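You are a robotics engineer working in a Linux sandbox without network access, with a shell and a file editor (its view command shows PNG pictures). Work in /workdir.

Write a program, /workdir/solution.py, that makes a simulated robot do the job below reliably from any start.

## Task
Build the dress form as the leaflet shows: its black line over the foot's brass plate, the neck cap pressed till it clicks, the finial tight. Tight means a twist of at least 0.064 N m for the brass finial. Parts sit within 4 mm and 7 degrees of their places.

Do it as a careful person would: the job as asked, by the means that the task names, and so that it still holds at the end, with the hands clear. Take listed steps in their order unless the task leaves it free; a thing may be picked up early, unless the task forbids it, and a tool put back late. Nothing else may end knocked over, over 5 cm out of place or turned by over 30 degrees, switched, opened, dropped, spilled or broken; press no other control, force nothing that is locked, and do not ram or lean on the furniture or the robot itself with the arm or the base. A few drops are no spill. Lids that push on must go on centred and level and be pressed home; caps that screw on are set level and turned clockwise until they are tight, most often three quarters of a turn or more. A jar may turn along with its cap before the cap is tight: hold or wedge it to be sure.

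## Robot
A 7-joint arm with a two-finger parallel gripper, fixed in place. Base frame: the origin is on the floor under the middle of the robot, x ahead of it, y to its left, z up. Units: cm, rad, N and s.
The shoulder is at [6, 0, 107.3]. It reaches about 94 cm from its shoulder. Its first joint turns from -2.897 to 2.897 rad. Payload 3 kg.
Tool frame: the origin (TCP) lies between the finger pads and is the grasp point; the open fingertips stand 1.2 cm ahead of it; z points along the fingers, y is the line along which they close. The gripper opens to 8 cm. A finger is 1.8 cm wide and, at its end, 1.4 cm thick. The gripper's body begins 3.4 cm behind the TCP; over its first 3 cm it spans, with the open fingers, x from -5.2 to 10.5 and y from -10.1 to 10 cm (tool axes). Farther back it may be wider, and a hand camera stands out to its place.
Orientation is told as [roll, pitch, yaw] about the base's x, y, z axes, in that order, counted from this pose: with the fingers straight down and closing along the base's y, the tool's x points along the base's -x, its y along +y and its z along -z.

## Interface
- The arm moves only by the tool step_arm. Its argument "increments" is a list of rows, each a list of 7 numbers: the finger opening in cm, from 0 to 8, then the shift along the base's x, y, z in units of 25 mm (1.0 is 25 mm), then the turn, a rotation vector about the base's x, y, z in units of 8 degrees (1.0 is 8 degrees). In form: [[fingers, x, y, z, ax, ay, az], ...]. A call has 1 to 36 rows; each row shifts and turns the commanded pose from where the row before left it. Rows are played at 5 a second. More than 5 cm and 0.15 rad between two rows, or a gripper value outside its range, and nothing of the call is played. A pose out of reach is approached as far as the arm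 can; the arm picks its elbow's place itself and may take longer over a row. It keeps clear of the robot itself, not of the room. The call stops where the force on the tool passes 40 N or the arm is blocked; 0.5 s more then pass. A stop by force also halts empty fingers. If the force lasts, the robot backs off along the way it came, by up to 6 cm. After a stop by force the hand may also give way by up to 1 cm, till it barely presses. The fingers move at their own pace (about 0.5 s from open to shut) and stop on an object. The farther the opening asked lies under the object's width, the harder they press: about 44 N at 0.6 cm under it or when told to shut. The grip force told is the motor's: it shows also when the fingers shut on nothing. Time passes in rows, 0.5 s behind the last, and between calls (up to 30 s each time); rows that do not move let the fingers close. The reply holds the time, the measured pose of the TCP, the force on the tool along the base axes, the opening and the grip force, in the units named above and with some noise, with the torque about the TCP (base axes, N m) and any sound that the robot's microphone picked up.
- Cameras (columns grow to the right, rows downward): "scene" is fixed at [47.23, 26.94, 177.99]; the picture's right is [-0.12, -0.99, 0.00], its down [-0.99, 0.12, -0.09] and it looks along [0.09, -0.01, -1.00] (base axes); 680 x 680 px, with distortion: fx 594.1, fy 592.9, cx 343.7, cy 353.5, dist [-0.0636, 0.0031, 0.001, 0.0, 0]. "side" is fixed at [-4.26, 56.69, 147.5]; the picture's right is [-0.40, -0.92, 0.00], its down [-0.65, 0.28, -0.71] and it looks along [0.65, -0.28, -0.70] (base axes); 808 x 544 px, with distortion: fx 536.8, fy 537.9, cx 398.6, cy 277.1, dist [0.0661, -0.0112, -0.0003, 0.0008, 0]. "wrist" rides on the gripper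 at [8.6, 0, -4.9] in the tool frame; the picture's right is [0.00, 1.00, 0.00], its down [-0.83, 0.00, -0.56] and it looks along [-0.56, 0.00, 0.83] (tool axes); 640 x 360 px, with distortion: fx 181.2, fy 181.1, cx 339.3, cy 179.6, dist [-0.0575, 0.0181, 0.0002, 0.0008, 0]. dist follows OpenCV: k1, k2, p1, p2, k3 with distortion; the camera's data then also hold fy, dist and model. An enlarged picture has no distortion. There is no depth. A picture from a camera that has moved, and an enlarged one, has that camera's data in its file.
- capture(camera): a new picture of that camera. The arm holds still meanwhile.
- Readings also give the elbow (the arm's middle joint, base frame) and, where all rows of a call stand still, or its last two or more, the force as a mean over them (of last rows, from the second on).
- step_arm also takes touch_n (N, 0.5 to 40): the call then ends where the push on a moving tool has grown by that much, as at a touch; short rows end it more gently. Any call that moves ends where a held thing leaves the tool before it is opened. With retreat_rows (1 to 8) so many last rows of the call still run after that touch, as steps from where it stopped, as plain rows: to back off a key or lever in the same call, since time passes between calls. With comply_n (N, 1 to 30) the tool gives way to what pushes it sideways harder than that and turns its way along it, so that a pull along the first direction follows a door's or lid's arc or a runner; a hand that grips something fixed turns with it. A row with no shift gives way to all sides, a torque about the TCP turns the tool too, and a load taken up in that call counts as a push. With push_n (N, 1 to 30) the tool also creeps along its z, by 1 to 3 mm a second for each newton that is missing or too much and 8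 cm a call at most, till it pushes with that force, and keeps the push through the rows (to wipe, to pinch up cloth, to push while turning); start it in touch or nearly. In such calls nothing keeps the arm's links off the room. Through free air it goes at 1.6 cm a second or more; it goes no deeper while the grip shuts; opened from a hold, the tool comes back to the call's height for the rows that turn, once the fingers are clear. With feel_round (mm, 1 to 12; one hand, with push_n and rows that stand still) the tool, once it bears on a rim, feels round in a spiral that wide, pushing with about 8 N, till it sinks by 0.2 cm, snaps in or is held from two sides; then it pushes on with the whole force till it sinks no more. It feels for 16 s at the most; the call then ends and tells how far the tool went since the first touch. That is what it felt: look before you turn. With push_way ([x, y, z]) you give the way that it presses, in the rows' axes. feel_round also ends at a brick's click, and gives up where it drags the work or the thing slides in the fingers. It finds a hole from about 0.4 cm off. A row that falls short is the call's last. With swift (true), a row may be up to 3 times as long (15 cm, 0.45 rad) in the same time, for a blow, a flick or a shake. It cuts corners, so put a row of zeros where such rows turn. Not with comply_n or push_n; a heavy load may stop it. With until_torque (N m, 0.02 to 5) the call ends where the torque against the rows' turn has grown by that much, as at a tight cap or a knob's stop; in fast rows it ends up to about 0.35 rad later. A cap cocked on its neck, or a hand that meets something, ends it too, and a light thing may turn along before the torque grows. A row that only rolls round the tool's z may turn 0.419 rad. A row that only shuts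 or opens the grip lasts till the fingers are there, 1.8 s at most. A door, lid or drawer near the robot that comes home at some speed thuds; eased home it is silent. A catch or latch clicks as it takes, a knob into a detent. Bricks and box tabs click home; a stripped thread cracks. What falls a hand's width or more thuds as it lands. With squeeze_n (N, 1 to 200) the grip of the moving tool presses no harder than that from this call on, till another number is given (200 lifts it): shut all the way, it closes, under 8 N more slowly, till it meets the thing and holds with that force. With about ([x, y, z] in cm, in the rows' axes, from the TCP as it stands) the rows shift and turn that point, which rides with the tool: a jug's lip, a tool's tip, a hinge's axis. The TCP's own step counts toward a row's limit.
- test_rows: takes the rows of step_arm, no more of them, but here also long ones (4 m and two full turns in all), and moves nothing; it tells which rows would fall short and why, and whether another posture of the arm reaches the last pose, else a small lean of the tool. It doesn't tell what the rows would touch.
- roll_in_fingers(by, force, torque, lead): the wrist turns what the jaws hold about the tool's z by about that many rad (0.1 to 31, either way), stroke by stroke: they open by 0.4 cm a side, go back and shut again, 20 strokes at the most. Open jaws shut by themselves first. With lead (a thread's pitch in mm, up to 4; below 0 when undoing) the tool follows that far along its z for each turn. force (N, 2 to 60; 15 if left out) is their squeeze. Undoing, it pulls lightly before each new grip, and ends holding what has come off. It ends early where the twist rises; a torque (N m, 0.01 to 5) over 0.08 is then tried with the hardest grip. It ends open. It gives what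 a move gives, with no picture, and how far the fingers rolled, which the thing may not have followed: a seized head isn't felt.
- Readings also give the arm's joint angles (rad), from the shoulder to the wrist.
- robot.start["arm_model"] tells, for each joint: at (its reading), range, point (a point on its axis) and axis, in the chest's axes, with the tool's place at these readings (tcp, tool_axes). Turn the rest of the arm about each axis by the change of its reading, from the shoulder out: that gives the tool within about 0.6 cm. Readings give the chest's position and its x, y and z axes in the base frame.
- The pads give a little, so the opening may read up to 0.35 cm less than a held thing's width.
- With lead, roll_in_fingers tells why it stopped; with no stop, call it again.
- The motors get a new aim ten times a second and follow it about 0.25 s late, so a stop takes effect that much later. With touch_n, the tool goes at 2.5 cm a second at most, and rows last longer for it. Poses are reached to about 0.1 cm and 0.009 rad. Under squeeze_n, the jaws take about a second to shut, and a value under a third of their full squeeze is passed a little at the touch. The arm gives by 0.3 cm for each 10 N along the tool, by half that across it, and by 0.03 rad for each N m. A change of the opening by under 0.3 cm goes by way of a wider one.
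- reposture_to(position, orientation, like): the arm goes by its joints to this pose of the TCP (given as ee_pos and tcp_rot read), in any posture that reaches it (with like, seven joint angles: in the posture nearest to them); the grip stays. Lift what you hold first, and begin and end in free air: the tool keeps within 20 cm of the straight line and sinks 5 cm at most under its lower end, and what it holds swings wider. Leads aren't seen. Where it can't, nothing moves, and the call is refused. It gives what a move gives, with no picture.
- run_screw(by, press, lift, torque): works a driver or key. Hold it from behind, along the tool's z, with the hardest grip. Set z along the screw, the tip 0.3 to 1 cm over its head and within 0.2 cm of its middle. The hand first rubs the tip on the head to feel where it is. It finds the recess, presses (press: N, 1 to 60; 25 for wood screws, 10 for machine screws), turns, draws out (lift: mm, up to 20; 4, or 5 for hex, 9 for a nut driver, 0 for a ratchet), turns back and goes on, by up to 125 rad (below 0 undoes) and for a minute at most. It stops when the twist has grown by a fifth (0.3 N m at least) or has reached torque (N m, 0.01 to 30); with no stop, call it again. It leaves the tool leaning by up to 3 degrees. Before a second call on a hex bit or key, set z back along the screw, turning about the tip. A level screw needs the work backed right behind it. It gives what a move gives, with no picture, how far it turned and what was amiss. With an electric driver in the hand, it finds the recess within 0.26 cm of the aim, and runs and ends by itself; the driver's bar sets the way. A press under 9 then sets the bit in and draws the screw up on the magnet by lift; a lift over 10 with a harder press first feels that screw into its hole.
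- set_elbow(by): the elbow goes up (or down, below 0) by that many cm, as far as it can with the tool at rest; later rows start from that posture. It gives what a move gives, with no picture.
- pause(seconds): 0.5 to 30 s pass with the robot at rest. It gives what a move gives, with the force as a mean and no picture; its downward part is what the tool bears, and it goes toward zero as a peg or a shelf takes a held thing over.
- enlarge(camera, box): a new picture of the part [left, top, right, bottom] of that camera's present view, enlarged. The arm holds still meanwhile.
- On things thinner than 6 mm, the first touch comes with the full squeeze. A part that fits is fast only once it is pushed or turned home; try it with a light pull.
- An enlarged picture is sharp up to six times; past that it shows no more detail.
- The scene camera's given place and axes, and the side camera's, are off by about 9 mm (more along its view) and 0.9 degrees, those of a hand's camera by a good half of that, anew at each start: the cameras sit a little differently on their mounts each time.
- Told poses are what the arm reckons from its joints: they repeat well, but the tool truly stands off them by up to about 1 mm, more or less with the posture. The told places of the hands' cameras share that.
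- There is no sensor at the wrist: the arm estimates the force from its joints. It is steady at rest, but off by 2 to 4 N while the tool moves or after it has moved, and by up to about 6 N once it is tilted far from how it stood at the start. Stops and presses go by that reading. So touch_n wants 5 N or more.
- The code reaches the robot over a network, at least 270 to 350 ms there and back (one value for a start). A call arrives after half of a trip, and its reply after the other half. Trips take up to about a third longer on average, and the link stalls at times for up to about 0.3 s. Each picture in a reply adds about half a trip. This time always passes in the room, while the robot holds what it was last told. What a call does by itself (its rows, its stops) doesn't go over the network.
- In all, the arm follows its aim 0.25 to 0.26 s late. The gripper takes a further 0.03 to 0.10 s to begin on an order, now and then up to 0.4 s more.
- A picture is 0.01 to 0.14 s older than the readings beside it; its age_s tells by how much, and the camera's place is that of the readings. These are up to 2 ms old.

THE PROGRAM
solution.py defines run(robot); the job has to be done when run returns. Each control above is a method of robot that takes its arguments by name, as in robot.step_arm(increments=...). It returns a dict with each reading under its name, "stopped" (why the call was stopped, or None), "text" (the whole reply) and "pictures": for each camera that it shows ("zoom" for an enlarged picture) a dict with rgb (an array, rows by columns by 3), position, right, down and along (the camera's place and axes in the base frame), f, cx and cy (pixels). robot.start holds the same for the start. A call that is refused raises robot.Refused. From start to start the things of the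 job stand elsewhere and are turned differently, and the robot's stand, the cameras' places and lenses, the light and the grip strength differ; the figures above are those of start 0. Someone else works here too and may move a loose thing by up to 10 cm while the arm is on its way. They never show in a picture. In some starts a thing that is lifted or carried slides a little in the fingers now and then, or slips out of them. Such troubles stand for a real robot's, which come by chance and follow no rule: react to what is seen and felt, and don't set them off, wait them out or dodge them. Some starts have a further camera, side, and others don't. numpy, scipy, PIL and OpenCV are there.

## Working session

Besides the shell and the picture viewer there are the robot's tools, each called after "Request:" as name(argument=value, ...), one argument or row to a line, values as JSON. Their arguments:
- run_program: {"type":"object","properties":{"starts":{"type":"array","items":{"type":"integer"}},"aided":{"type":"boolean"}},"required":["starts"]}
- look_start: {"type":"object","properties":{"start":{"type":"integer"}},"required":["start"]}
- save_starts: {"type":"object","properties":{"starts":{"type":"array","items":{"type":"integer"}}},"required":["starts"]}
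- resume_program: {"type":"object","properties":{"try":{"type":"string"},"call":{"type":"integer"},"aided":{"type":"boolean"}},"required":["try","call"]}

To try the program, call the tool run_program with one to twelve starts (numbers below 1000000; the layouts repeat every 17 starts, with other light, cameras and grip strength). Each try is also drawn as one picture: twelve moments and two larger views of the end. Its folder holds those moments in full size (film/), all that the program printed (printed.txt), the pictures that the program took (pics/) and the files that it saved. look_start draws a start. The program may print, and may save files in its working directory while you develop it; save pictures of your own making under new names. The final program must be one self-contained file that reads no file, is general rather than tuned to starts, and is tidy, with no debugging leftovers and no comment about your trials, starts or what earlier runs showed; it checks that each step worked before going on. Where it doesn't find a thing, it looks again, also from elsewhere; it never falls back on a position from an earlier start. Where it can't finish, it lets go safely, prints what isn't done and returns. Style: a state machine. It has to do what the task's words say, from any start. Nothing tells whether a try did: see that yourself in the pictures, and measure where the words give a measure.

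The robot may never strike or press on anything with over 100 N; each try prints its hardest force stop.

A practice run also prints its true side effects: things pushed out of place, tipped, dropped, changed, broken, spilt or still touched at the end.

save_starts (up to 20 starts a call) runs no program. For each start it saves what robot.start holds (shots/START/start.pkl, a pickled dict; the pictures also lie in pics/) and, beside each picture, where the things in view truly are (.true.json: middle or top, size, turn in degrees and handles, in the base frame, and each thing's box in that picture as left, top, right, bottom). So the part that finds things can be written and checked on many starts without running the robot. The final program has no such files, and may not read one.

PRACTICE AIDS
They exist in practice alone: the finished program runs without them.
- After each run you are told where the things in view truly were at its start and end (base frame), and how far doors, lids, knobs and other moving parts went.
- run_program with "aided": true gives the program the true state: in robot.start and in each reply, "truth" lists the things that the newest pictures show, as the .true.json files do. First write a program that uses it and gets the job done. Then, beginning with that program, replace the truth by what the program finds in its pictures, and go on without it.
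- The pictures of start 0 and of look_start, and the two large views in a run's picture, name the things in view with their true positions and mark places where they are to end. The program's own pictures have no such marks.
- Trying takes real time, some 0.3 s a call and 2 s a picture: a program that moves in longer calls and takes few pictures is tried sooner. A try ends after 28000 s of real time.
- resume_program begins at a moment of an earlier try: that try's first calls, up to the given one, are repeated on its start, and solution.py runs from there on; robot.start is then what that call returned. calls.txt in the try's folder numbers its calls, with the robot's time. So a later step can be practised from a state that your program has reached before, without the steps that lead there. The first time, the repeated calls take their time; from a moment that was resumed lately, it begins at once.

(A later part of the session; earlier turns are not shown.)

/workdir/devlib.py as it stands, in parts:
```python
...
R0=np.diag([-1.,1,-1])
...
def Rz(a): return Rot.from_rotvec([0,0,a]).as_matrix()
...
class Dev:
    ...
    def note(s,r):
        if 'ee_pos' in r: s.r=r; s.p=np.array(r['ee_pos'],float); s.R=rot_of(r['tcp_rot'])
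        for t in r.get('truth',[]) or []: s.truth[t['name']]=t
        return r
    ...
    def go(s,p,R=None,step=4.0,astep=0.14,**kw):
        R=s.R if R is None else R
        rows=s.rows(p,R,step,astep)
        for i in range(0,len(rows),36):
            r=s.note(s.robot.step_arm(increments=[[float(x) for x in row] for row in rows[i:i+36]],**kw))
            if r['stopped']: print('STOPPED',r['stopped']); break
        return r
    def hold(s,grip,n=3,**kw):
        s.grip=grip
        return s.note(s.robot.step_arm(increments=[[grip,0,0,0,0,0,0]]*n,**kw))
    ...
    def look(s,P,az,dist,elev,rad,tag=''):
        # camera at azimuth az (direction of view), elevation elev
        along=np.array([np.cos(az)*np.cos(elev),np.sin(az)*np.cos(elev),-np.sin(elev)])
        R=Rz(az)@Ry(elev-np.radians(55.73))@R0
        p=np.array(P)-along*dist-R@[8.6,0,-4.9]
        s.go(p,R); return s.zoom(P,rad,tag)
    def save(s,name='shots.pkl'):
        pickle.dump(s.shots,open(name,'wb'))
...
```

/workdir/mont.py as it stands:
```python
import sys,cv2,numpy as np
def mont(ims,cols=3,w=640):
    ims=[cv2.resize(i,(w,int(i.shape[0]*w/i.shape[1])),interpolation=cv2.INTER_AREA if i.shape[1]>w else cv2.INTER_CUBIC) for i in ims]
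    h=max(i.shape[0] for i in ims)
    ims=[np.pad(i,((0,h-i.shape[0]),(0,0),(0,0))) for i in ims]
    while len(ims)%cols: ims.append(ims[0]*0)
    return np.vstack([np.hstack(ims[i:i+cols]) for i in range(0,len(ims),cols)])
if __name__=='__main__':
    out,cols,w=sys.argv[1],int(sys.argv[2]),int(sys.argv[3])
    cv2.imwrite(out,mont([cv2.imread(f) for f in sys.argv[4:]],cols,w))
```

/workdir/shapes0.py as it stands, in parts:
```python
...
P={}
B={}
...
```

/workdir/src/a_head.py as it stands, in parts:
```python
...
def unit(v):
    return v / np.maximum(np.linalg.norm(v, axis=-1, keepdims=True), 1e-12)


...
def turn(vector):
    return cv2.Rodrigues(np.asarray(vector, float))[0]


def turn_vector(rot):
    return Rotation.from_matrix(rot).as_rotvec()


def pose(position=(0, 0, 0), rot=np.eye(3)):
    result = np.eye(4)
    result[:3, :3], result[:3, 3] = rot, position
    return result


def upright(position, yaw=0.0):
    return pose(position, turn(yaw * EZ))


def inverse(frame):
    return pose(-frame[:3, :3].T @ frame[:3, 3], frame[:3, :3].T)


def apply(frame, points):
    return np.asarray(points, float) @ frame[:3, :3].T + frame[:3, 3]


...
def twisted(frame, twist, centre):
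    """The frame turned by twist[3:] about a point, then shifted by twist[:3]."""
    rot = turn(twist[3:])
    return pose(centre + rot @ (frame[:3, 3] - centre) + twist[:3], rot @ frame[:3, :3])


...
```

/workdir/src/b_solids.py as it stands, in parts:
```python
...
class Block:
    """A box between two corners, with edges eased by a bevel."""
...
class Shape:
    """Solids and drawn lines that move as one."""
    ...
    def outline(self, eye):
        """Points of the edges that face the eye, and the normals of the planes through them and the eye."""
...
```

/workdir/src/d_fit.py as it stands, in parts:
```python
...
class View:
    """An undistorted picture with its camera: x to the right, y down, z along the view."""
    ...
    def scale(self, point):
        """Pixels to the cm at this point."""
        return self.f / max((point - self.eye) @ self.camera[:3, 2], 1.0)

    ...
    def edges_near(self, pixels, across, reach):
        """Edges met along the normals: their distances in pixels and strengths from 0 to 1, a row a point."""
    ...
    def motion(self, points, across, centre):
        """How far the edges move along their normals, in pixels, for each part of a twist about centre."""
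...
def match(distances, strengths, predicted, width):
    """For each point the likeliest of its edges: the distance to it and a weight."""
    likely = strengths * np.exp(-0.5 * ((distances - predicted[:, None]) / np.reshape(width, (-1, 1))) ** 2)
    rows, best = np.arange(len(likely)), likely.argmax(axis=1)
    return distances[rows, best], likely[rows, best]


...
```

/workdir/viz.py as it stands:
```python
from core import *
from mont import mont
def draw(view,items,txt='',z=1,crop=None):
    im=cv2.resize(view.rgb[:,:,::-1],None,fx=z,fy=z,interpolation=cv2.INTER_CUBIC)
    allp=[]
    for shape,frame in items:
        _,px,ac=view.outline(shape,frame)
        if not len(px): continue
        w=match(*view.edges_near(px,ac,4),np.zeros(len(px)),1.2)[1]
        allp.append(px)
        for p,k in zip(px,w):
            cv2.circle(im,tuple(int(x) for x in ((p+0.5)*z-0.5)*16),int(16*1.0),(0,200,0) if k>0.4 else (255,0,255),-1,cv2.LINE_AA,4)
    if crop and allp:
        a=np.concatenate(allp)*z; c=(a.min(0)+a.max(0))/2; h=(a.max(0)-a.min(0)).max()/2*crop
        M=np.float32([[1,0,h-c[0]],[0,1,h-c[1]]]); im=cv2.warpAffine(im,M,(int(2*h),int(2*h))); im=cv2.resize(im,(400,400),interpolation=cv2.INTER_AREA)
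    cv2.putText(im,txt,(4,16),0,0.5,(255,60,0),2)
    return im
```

View /workdir/v/m.png

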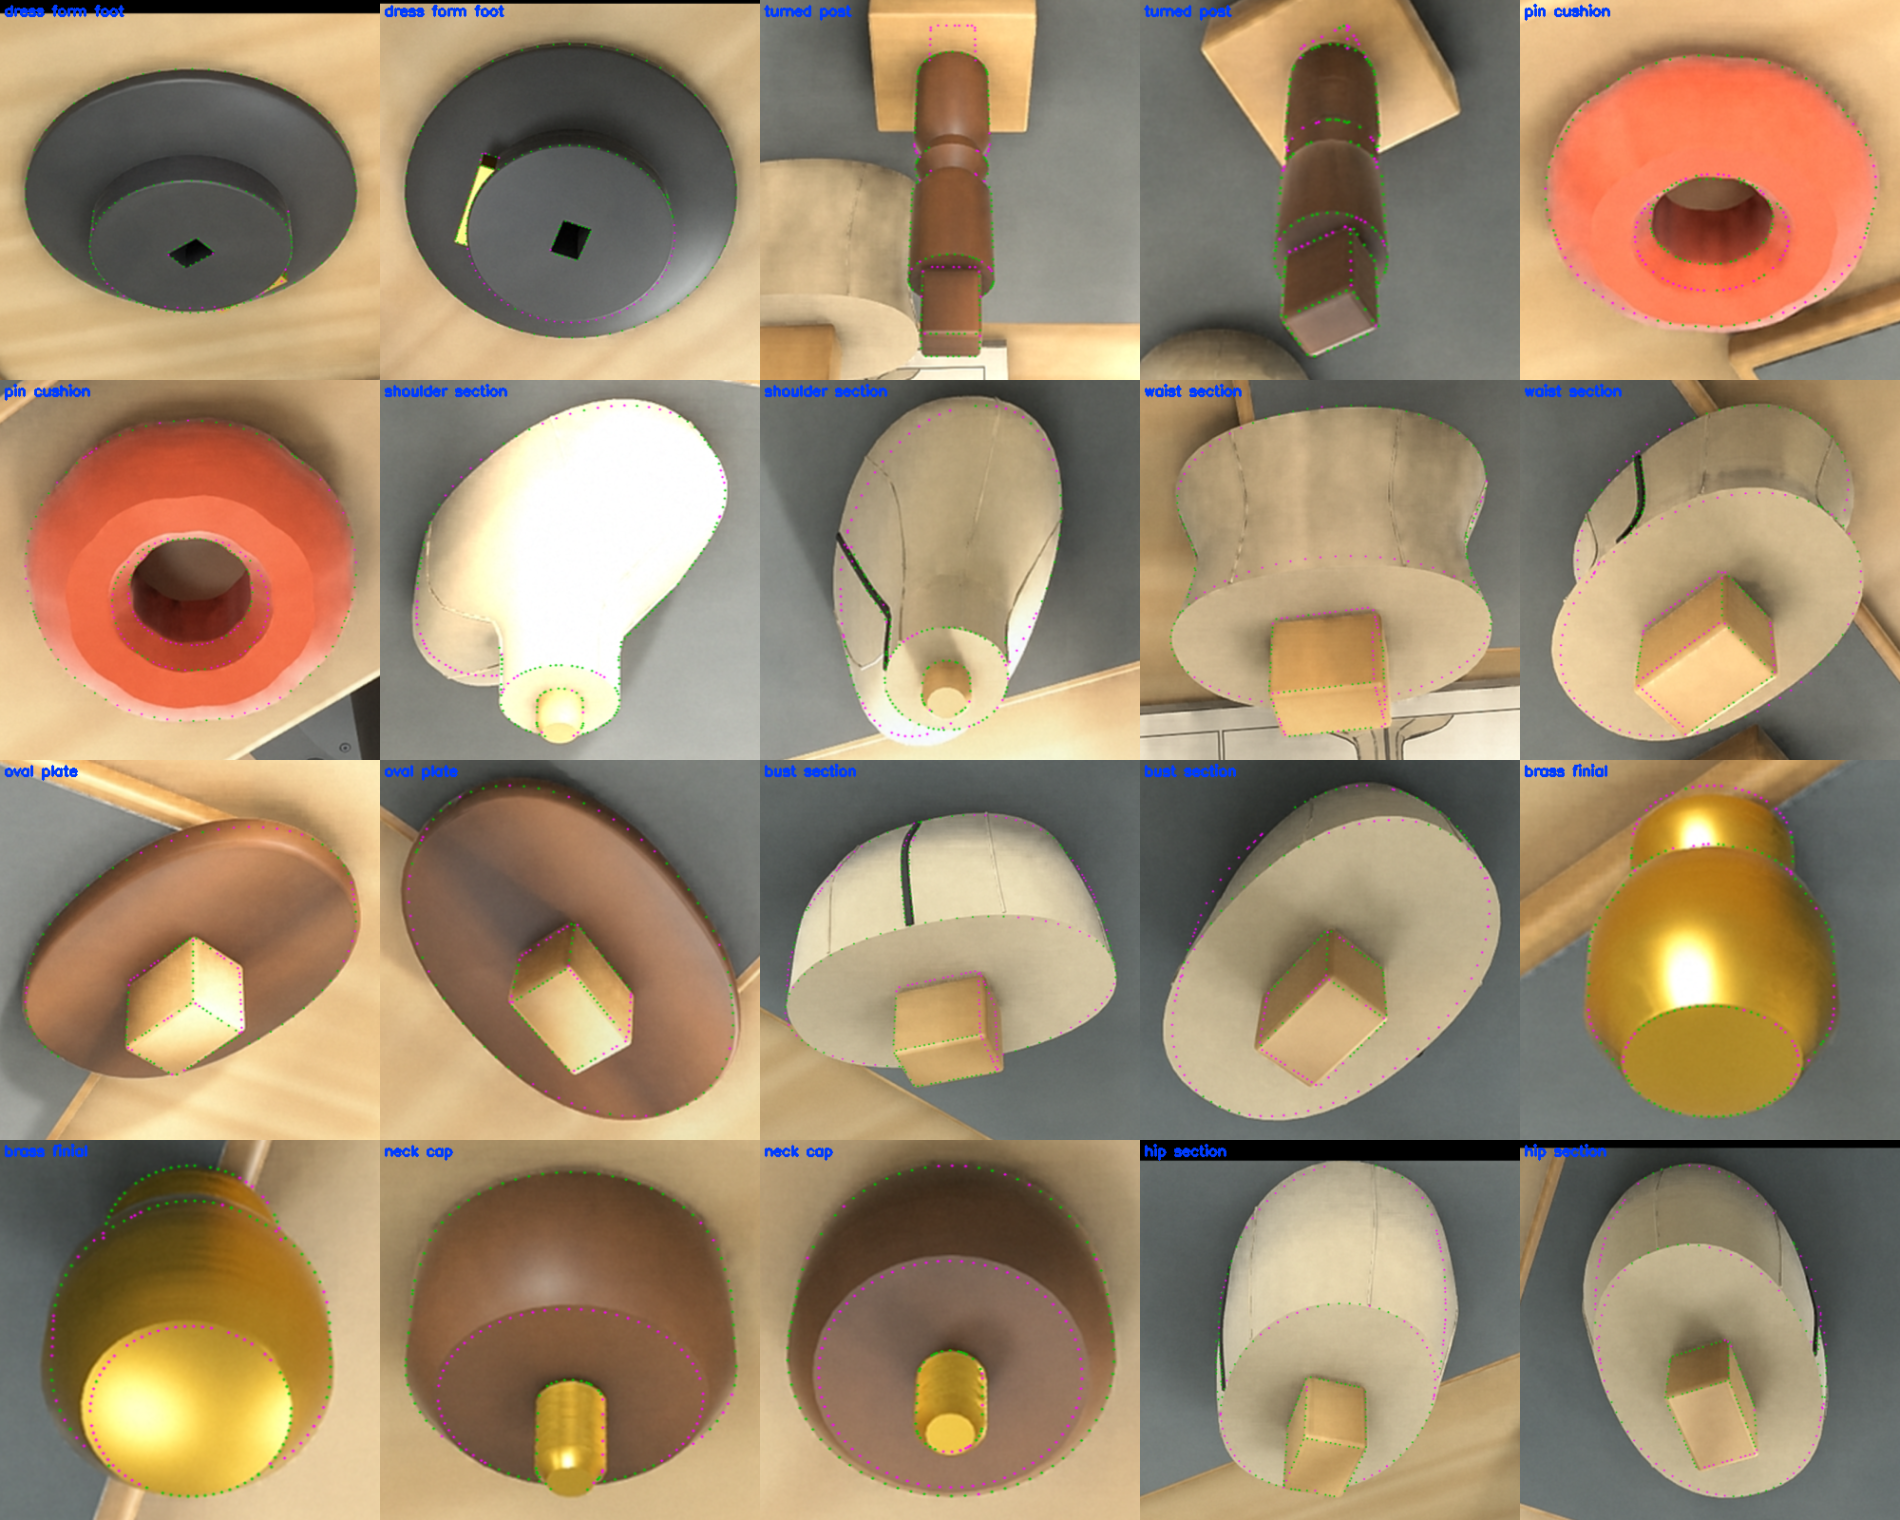

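```bash
cd /workdir; ls . src runs; cat > bundle.py <<'EOF'
"""Offline: joint fit of shapes, part poses, hand camera mount and small per-view errors."""
import pickle,sys,json,os,copy
from shapes0 import *
from viz import *
from scipy.spatial import cKDTree
import scipy.sparse as sp, scipy.sparse.linalg as spl
def tool_of(s): return pose(s['p'],s['R'])
def shape_jac(shapes,dshapes,view,T,pts,px,ac):
    """numeric: move of the outline along its normals for each changed shape"""
    J=[]
    eye=apply(inverse(T),view.eye); loc=apply(inverse(T),pts)
    p0,n0=shapes.outline(eye); i0=cKDTree(p0).query(loc)[1]; nl=n0[i0]
    sgn=np.sign((((nl@T[:3,:3].T)@view.camera[:3,:2])*ac).sum(1))
    sc=np.array([view.scale(p) for p in pts])
    for ds in dshapes:
        p1,n1=ds.outline(eye)
        d,i1=cKDTree(np.hstack([p1,n1*0.5])).query(np.hstack([loc,nl*0.5]))
        j=((p1[i1]-loc)*unit(nl+n1[i1])).sum(1)*sgn*sc/0.004
        j[(d>0.06)|(np.abs(j)>4*sc)]=0
        J.append(j)
    return np.array(J).T
def solve(obs,poses,slacks,cams,free,widths,vsig=(0.02,0.0006),prior=0.25,fixed=()):
    # obs: dict(view,name,key,cam,held); poses[key]; cams[cam] = correction of the camera in its own frame
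    P0=copy.deepcopy(P); anchors=dict(poses); corr={k:np.zeros(6) for k in cams}
    for o in obs: o.setdefault('dv',np.zeros(6))
    for w in widths:
        idx={};n=0
        for k in poses: idx['p',k]=n;n+=6
        for k in cams: idx['c',k]=n;n+=6
        for i in range(len(obs)): idx['v',i]=n;n+=6
        keys={m:[k for k in P[m] if k not in fixed and (m,k) not in fixed] for m in free}
        for m in free: idx['s',m]=n;n+=len(keys[m])
        sh={m:B[m](P[m]) for m in set(o['name'] for o in obs)}
        dsh={m:[B[m]({**P[m],k:P[m][k]+0.004}) for k in keys[m]] for m in free}
        H=np.zeros((n,n));g=np.zeros(n)
        for i,o in enumerate(obs):
            v=o['view']; base=o['told']@cams[o['cam']]; v.camera=base@pose(o['dv'][:3],turn(o['dv'][3:]))
            T=poses[o['key']]; T=o['tool']@T if o.get('held') else T; m=o['name']
            pts,px,ac=v.outline(sh[m],T)
            if len(pts)<10: continue
            ww=max(1.0,w*v.scale(T[:3,3])/30)
            d,wt=match(*v.edges_near(px,ac,int(2.5*ww)+1),np.zeros(len(px)),ww)
            Jp=v.motion(pts,ac,T[:3,3])
            if o.get('held'): Jp=Jp@np.kron(np.eye(2),o['tool'][:3,:3])
            Jc=-v.motion(pts,ac,v.eye)@np.kron(np.eye(2),v.camera[:3,:3])
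            cols=[*range(idx['p',o['key']],idx['p',o['key']]+6),*range(idx['c',o['cam']],idx['c',o['cam']]+6),*range(idx['v',i],idx['v',i]+6)]
            J=[Jp,Jc,Jc]
            if m in free: J.append(shape_jac(sh[m],dsh[m],v,T,pts,px,ac)); cols+=list(range(idx['s',m],idx['s',m]+len(keys[m])))
            J=np.hstack(J); W=J.T*wt/(2*ww**2)
            H[np.ix_(cols,cols)]+=W@J; g[cols]+=W@d; o['sup']=wt.mean(); o['rms']=np.sqrt((wt*d*d).sum()/wt.sum())
        def pri(i,sig,cur):
            k=len(cur); s=np.asarray(sig,float)**-2.0; H[i:i+k,i:i+k]+=np.diag(s*np.ones(k)); g[i:i+k]-=s*cur
        for k in poses: pri(idx['p',k],slacks[k],np.r_[poses[k][:3,3]-anchors[k][:3,3],turn_vector(poses[k][:3,:3]@anchors[k][:3,:3].T)])
        for k in cams: pri(idx['c',k],[0.6]*3+[0.012]*3,np.r_[cams[k][:3,3],turn_vector(cams[k][:3,:3])])
        for i,o in enumerate(obs): pri(idx['v',i],[vsig[0]]*3+[vsig[1]]*3 if not o.get('held') else [1e-3]*3+[1e-4]*3,o['dv'])
        for m in free: pri(idx['s',m],prior,np.array([P[m][k]-P0[m][k] for k in keys[m]]))
        x=np.linalg.solve(H,g)
        for k in poses: poses[k]=twisted(poses[k],x[idx['p',k]:][:6],poses[k][:3,3])
        for k in cams: t=x[idx['c',k]:][:6]; cams[k]=cams[k]@pose(t[:3],turn(t[3:]))
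        for i,o in enumerate(obs): o['dv']=o['dv']+x[idx['v',i]:][:6]
        for m in free:
            for j,k in enumerate(keys[m]): P[m][k]+=float(np.clip(x[idx['s',m]+j],-0.1,0.1))
    for o in obs: o['view'].camera=o['told']@cams[o['cam']]@pose(o['dv'][:3],turn(o['dv'][3:]))
    return np.linalg.inv(H),idx,keys
EOF
cat > exp4.py <<'EOF'
def run(robot):
    d=Dev(robot)
    d.go([d.p[0],d.p[1],104])
    for o in (8,5,2):
        d.hold(o,4)
        for box in ([215,215,465,355],[215,230,335,310],[345,230,465,310]):
            r=d.note(robot.enlarge(camera='wrist',box=box)); d.shots.append(dict(tag='fingers',pic=r['pictures']['zoom'],p=d.p.copy(),R=d.R.copy(),opening=d.r['opening'],asked=o))
    d.hold(8,3)
    names=['dress form foot','turned post','pin cushion','shoulder section','waist section','oval plate','bust section','brass finial','neck cap','hip section']
    for n in names:
        t=d.truth[n]; C=np.array(t['centre']); az0=np.arctan2(C[1],C[0]-6)
        if t['tilt']>1 or np.hypot(C[0]-6,C[1])>76: continue
        rad=max(t['size'])*0.62+0.6
        for daz,el in [(-85,50),(-35,33),(15,80),(45,33),(100,50),(165,62)]:
            dist=max(19,(90-C[2])/np.sin(np.radians(el))+4)
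            if el==80: dist=25
            d.go([d.p[0],d.p[1],max(d.p[2],97)])
            d.look(C,az0+np.radians(daz),dist,np.radians(el),rad,n)
        d.go([d.p[0],d.p[1],97],Rz(az0+1.2)@R0); d.go([d.p[0],d.p[1],97],Rz(az0)@R0)
    d.save()
EOF
cat devlib.py exp4.py > solution.py
```

```text
.:
core.py
devlib.py
exp1.py
exp2.py
exp3.py
mk.sh
mont.py
mshots.py
ov.py
ov2.py
pics
rect.py
runs
shapes0.py
shots
solution.py
src
start0
t_fit0.py
v
viz.py

runs:
002_start0
003_start16
005_start11
006_start7
007_start7

src:
a_head.py
b_solids.py
d_fit.py
```

Request:
run_program(
  starts=[4,15,11],
  aided=true,
)

```text
start 4: the program ran to its end; ended at 317 s after 194 calls; force stops 0; side effects: none; picture: runs/008_start4/film.png
truly, at the start (base frame, cm): dress form foot middle [30.2, 52.9, 75.2], turned -65.0 degrees; pin cushion middle [12.5, 56.5, 75.7], turned 152.0 degrees; turned post middle [11.9, 63.8, 79.6], turned -46.0 degrees; oval plate middle [-5.6, 54.5, 75.4], turned -51.0 degrees; hip section middle [52.4, 28.3, 78.2], turned 60.0 degrees; waist section middle [2.2, 61.2, 78.1], turned 50.0 degrees; bust section middle [47.7, 16.0, 77.9], turned 178.0 degrees; shoulder section middle [15.8, 83.7, 77.8], turned 178.0 degrees; neck cap middle [58.9, 47.1, 75.1], turned -14.0 degrees; brass finial middle [26.0, 38.6, 75.4], turned 167.0 degrees; dress form parts board middle [46.0, 29.8, 74.4], turned -46.0 degrees; dress form leaflet middle [43.6, 69.1, 87.3], turned -45.0 degrees
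truly, at the end (base frame, cm): dress form foot middle [30.2, 52.9, 75.2], turned -65.0 degrees; pin cushion middle [12.5, 56.5, 75.7], turned 152.0 degrees; turned post middle [11.9, 63.8, 79.6], turned -46.0 degrees; oval plate middle [-5.6, 54.5, 75.4], turned -51.0 degrees; hip section middle [52.4, 28.3, 78.2], turned 60.0 degrees; waist section middle [2.2, 61.2, 78.1], turned 50.0 degrees; bust section middle [47.7, 16.0, 77.9], turned 178.0 degrees; shoulder section middle [15.8, 83.7, 77.8], turned 178.0 degrees; neck cap middle [58.9, 47.1, 75.1], turned -14.0 degrees; brass finial middle [26.0, 38.6, 75.4], turned 167.0 degrees; dress form parts board middle [46.0, 29.8, 74.4], turned -46.0 degrees; dress form leaflet middle [46.0, 69.9, 87.3], turned -39.0 degrees

start 15: the program ran to its end; ended at 327 s after 194 calls; force stops 0; side effects: none; picture: runs/008_start15/film.png
truly, at the start (base frame, cm): dress form foot middle [45.2, 36.4, 75.2], turned -127.0 degrees; pin cushion middle [37.9, 25.6, 74.9], turned 42.0 degrees; turned post middle [36.9, 51.9, 79.6], turned -47.0 degrees; oval plate middle [16.7, 62.2, 76.2], turned 46.0 degrees; hip section middle [63.0, 2.9, 78.0], turned -114.0 degrees; waist section middle [25.5, 43.9, 78.1], turned -121.0 degrees; bust section middle [70.9, 31.5, 77.9], turned 170.0 degrees; shoulder section middle [30.9, 63.7, 78.1], turned -12.0 degrees; neck cap middle [57.1, 42.0, 75.1], turned 40.0 degrees; brass finial middle [43.0, 21.2, 75.4], turned 177.0 degrees; dress form parts board middle [68.5, 20.6, 74.4], turned -44.0 degrees
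truly, at the end (base frame, cm): dress form foot middle [45.2, 36.4, 75.2], turned -127.0 degrees; pin cushion middle [37.9, 25.6, 74.9], turned 42.0 degrees; turned post middle [36.9, 51.9, 79.6], turned -47.0 degrees; oval plate middle [16.7, 62.2, 76.2], turned 46.0 degrees; hip section middle [63.0, 2.9, 78.0], turned -114.0 degrees; waist section middle [25.5, 43.9, 78.1], turned -121.0 degrees; bust section middle [70.9, 31.5, 77.9], turned 170.0 degrees; shoulder section middle [30.9, 63.7, 78.1], turned -12.0 degrees; neck cap middle [57.1, 42.0, 75.1], turned 40.0 degrees; brass finial middle [43.0, 21.2, 75.4], turned 177.0 degrees; dress form leaflet middle [69.9, 57.8, 87.3], turned -47.0 degrees; dress form parts board middle [68.5, 20.6, 74.4], turned -44.0 degrees; dress form parts board middle [31.4, 57.8, 75.2], turned -47.0 degrees

start 11: the program ran to its end; ended at 303 s after 194 calls; force stops 0; side effects: none; picture: runs/008_start11/film.png
truly, at the start (base frame, cm): dress form foot middle [57.7, 28.1, 75.2], turned 155.0 degrees; pin cushion middle [44.5, 59.0, 75.7], turned -44.0 degrees; turned post middle [47.2, 41.5, 79.6], turned -45.0 degrees; oval plate middle [27.8, 47.6, 76.2], turned 158.0 degrees; hip section middle [74.8, 19.8, 78.2], turned 99.0 degrees; waist section middle [34.6, 62.2, 77.9], turned -110.0 degrees; bust section middle [45.9, 18.5, 77.1], turned 132.0 degrees; shoulder section middle [51.3, 49.4, 78.1], turned -21.0 degrees; neck cap middle [73.3, 8.6, 75.9], turned 23.0 degrees; brass finial middle [56.3, 8.7, 75.4], turned 31.0 degrees; dress form parts board middle [41.5, 47.2, 75.2], turned -45.0 degrees
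truly, at the end (base frame, cm): dress form foot middle [57.7, 28.1, 75.2], turned 155.0 degrees; pin cushion middle [44.5, 59.0, 75.7], turned -44.0 degrees; turned post middle [47.2, 41.5, 79.6], turned -45.0 degrees; oval plate middle [27.8, 47.6, 76.2], turned 158.0 degrees; hip section middle [74.8, 19.8, 78.2], turned 99.0 degrees; waist section middle [34.6, 62.2, 77.9], turned -110.0 degrees; bust section middle [45.9, 18.5, 77.1], turned 132.0 degrees; shoulder section middle [51.3, 49.4, 78.1], turned -21.0 degrees; neck cap middle [73.3, 8.6, 75.9], turned 23.0 degrees; brass finial middle [56.3, 8.7, 75.4], turned 31.0 degrees; dress form parts board middle [78.9, 11.2, 74.4], turned -45.0 degrees; dress form leaflet middle [77.7, 50.1, 87.3], turned -45.0 degrees
```

```bash
cd /workdir; ls runs
```

```text
002_start0
003_start16
005_start11
006_start7
007_start7
008_start11
008_start15
008_start4
```

```bash
cd /workdir; cat > t_b1.py <<'EOF'
from bundle import *
import time
obs=[];poses={};slacks={};cams={}
holder=Shape([Block([-2,-2,0],[2,2,1.6])])
for run in ['006_start7','008_start4','008_start15','008_start11']:
    S=pickle.load(open(f'runs/{run}/shots.pkl','rb')); cams[run]=np.eye(4)
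    for s in S:
        n=s['tag']
        if n not in P: continue
        t=s['truth'][n]; T=upright([*t['centre'][:2],t['foot_top_z'][0]],t['yaw']*DEG)
        if 'bust' in n: T=T@pose([0,0.2,0])
        v=View(s['pic']); key=(run,n); poses[key]=T; slacks[key]=[0.15,0.15,0.03,0.001,0.001,0.02]
        if n=='turned post': v.covers=[(holder,T)]
        obs.append(dict(view=v,name=n,key=key,cam=run,told=v.camera.copy(),tool=tool_of(s)))
truth=dict(poses)
t0=time.time()
solve(obs,poses,slacks,cams,[],(20,16,12,8,6,4,3),vsig=(0.01,0.0003))
print(time.time()-t0)
for k in cams: print(k,np.round(cams[k][:3,3],3),np.round(turn_vector(cams[k][:3,:3])/DEG,3))
C,idx,keys=solve(obs,poses,slacks,cams,list(P),(5,4,3,3,2,2,1.5,1.2))
print(time.time()-t0)
for k in cams: print(k,np.round(cams[k][:3,3],3),np.round(turn_vector(cams[k][:3,:3])/DEG,3))
for m in P: print(m,{k:round(v,3) for k,v in P[m].items()},'sup',np.round(np.mean([o['sup'] for o in obs if o['name']==m]),2),'rms',np.round(np.mean([o['rms'] for o in obs if o['name']==m]),2))
for run in cams: print(run,[np.round(poses[k][:3,3]-truth[k][:3,3],2).tolist() for k in poses if k[0]==run])
print(np.std([o['dv'] for o in obs],axis=0))
pickle.dump((P,poses,cams,[o['dv'] for o in obs]),open('b1.pkl','wb'))
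ims=[draw(o['view'],[(B[o['name']](P[o['name']]),poses[o['key']])],o['name'],2,1.15) for o in [o for o in obs if o['cam']=='008_start15'][1::3]]
cv2.imwrite('v/m.png',mont(ims,5,380))
EOF
python3 t_b1.py
```

```text
4.067384958267212
006_start7 [0.095 0.173 1.05 ] [ 0.287  0.273 -0.152]
008_start4 [ 0.139  0.313 -0.561] [-0.051  0.775  0.132]
008_start15 [ 0.469 -0.067  0.883] [ 0.58   0.499 -0.126]
008_start11 [-0.343 -0.045  0.331] [-0.426 -0.37  -0.066]
24.1983540058136
006_start7 [0.076 0.013 0.856] [-0.133  0.322 -0.115]
008_start4 [ 0.165  0.251 -0.798] [-0.191  0.721  0.355]
008_start15 [ 0.471 -0.145  0.694] [0.373 0.507 0.   ]
008_start11 [-0.36  -0.099  0.117] [-0.539 -0.332  0.009]
dress form foot {'r': 5.759, 'z1': 0.459, 'r1': 5.5, 'z2': 0.6, 'z3': 1.0, 'hub': 3.377, 'top': 2.36, 'hx': 0.609, 'hy': 0.458, 'px': 1.507, 'py': 3.551, 'pz0': 1.444, 'pz1': 2.212} sup 0.77 rms 0.51
turned post {'hx': 0.584, 'hy': 0.408, 'r': 0.883, 'za': 1.613, 'zb': 7.81, 'top': 9.378, 'g0': 3.751, 'g1': 4.193, 'g2': 4.683, 'rg': 0.616, 'rb': 0.831, 'bev': 0.008} sup 0.73 rms 0.49
pin cushion {'r0': 2.304, 'z1': 0.354, 'r1': 2.718, 'r2': 2.883, 'rt': 2.229, 'ri': 1.383, 'rb': 1.021, 'zb': 1.456, 'top': 1.852} sup 0.82 rms 0.72
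oval plate {'a': 4.658, 'b': 3.139, 'h': 0.979, 'e': 0.121, 'hx': 1.182, 'hy': 0.79, 'th': 1.924, 'bev': 0.009} sup 0.64 rms 0.78
hip section {'a0': 4.714, 'b0': 3.205, 'y0': 0.086, 'a1': 4.76, 'b1': 3.315, 'y1': 0.202, 'a2': 4.731, 'b2': 3.295, 'y2': 0.235, 'a3': 4.445, 'b3': 2.963, 'y3': -0.008, 'a4': 3.993, 'b4': 2.835, 'y4': 0.024, 'h': 4.804, 'hx': 1.165, 'hy': 0.767, 'th': 1.911, 'bev': -0.008} sup 0.57 rms 0.76
waist section {'a0': 3.993, 'b0': 2.848, 'y0': 0.028, 'a1': 3.612, 'b1': 2.51, 'y1': 0.012, 'a2': 3.269, 'b2': 2.33, 'y2': 0.002, 'a3': 3.221, 'b3': 2.319, 'y3': 0.009, 'a4': 3.4, 'b4': 2.429, 'y4': -0.023, 'a5': 3.621, 'b5': 2.589, 'y5': -0.137, 'h': 4.609, 'hx': 1.153, 'hy': 0.77, 'th': 1.971, 'bev': -0.001} sup 0.61 rms 0.88
bust section {'a0': 3.625, 'b0': 2.575, 'y0': -0.14, 'a1': 3.883, 'b1': 2.901, 'y1': -0.3, 'a2': 4.115, 'b2': 3.124, 'y2': -0.439, 'a3': 4.265, 'b3': 3.067, 'y3': -0.284, 'a4': 4.417, 'b4': 2.918, 'y4': -0.089, 'h': 4.218, 'hx': 1.157, 'hy': 0.768, 'th': 1.918, 'bev': -0.01} sup 0.57 rms 0.82
shoulder section {'a0': 4.529, 'b0': 2.882, 'y0': -0.102, 'a1': 4.725, 'b1': 2.669, 'y1': 0.016, 'a2': 4.889, 'b2': 2.482, 'y2': 0.052, 'a3': 4.804, 'b3': 2.31, 'y3': 0.086, 'a4': 4.382, 'b4': 2.07, 'y4': 0.103, 'a5': 3.307, 'b5': 1.702, 'y5': 0.175, 'a6': 2.134, 'b6': 1.427, 'y6': 0.078, 'a7': 1.487, 'b7': 1.329, 'y7': 0.033, 'a8': 1.349, 'b8': 1.315, 'y8': 0.005, 'a9': 1.285, 'b9': 1.288, 'y9': 0.005, 'h': 5.786, 'kr': 0.489, 'kz': 6.394, 'kt': 0.374, 'top': 6.584} sup 0.65 rms 0.69
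neck cap {'r0': 1.39, 'z1': 0.536, 'r': 1.44, 'z2': 1.054, 'rt': 1.197, 'h': 1.4, 'sr': 0.293, 'sz': 2.113, 'st': 0.196, 'top': 2.29} sup 0.88 rms 0.53
brass finial {'r0': 0.692, 'z1': 0.088, 'r1': 0.784, 'z2': 0.617, 'r2': 0.649, 'z3': 0.907, 'r3': 0.951, 'z4': 1.312, 'r4': 1.101, 'z5': 2.049, 'r5': 1.145, 'top': 2.674, 'rt': 0.799} sup 0.87 rms 0.64
006_start7 [[-0.01, 0.03, 0.05], [-0.01, 0.05, 0.06], [0.05, 0.05, -0.04], [0.01, -0.02, 0.01], [-0.01, 0.12, -0.03], [-0.05, 0.07, -0.01], [0.26, 0.18, -0.02], [0.05, 0.1, -0.05], [-0.01, 0.03, 0.03], [0.01, -0.19, -0.01]]
008_start4 [[0.07, 0.0, -0.0], [0.07, -0.01, 0.01], [0.09, 0.01, -0.02], [0.09, -0.03, 0.02], [0.06, 0.07, 0.0], [-0.11, -0.25, -0.04], [0.03, -0.03, -0.1], [0.09, -0.05, 0.02], [0.11, -0.18, 0.04]]
008_start15 [[-0.05, 0.1, 0.04], [-0.11, 0.11, 0.05], [-0.03, 0.14, -0.02], [-0.11, 0.23, 0.05], [-0.06, 0.08, 0.01], [-0.15, 0.04, 0.02], [-0.11, 0.02, 0.06], [-0.02, 0.1, -0.12], [-0.09, 0.14, 0.06]]
008_start11 [[-0.04, -0.01, -0.02], [-0.05, 0.0, -0.03], [-0.03, 0.04, -0.05], [0.02, 0.1, -0.0], [-0.02, -0.02, -0.01], [-0.12, -0.1, 0.0], [-0.08, -0.02, -0.08], [-0.06, 0.05, 0.02], [0.21, 0.01, -0.0]]
[1.02674254e-02 1.01015970e-02 4.96418620e-03 2.07527342e-04
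 2.06453217e-04 5.28306315e-05]
```

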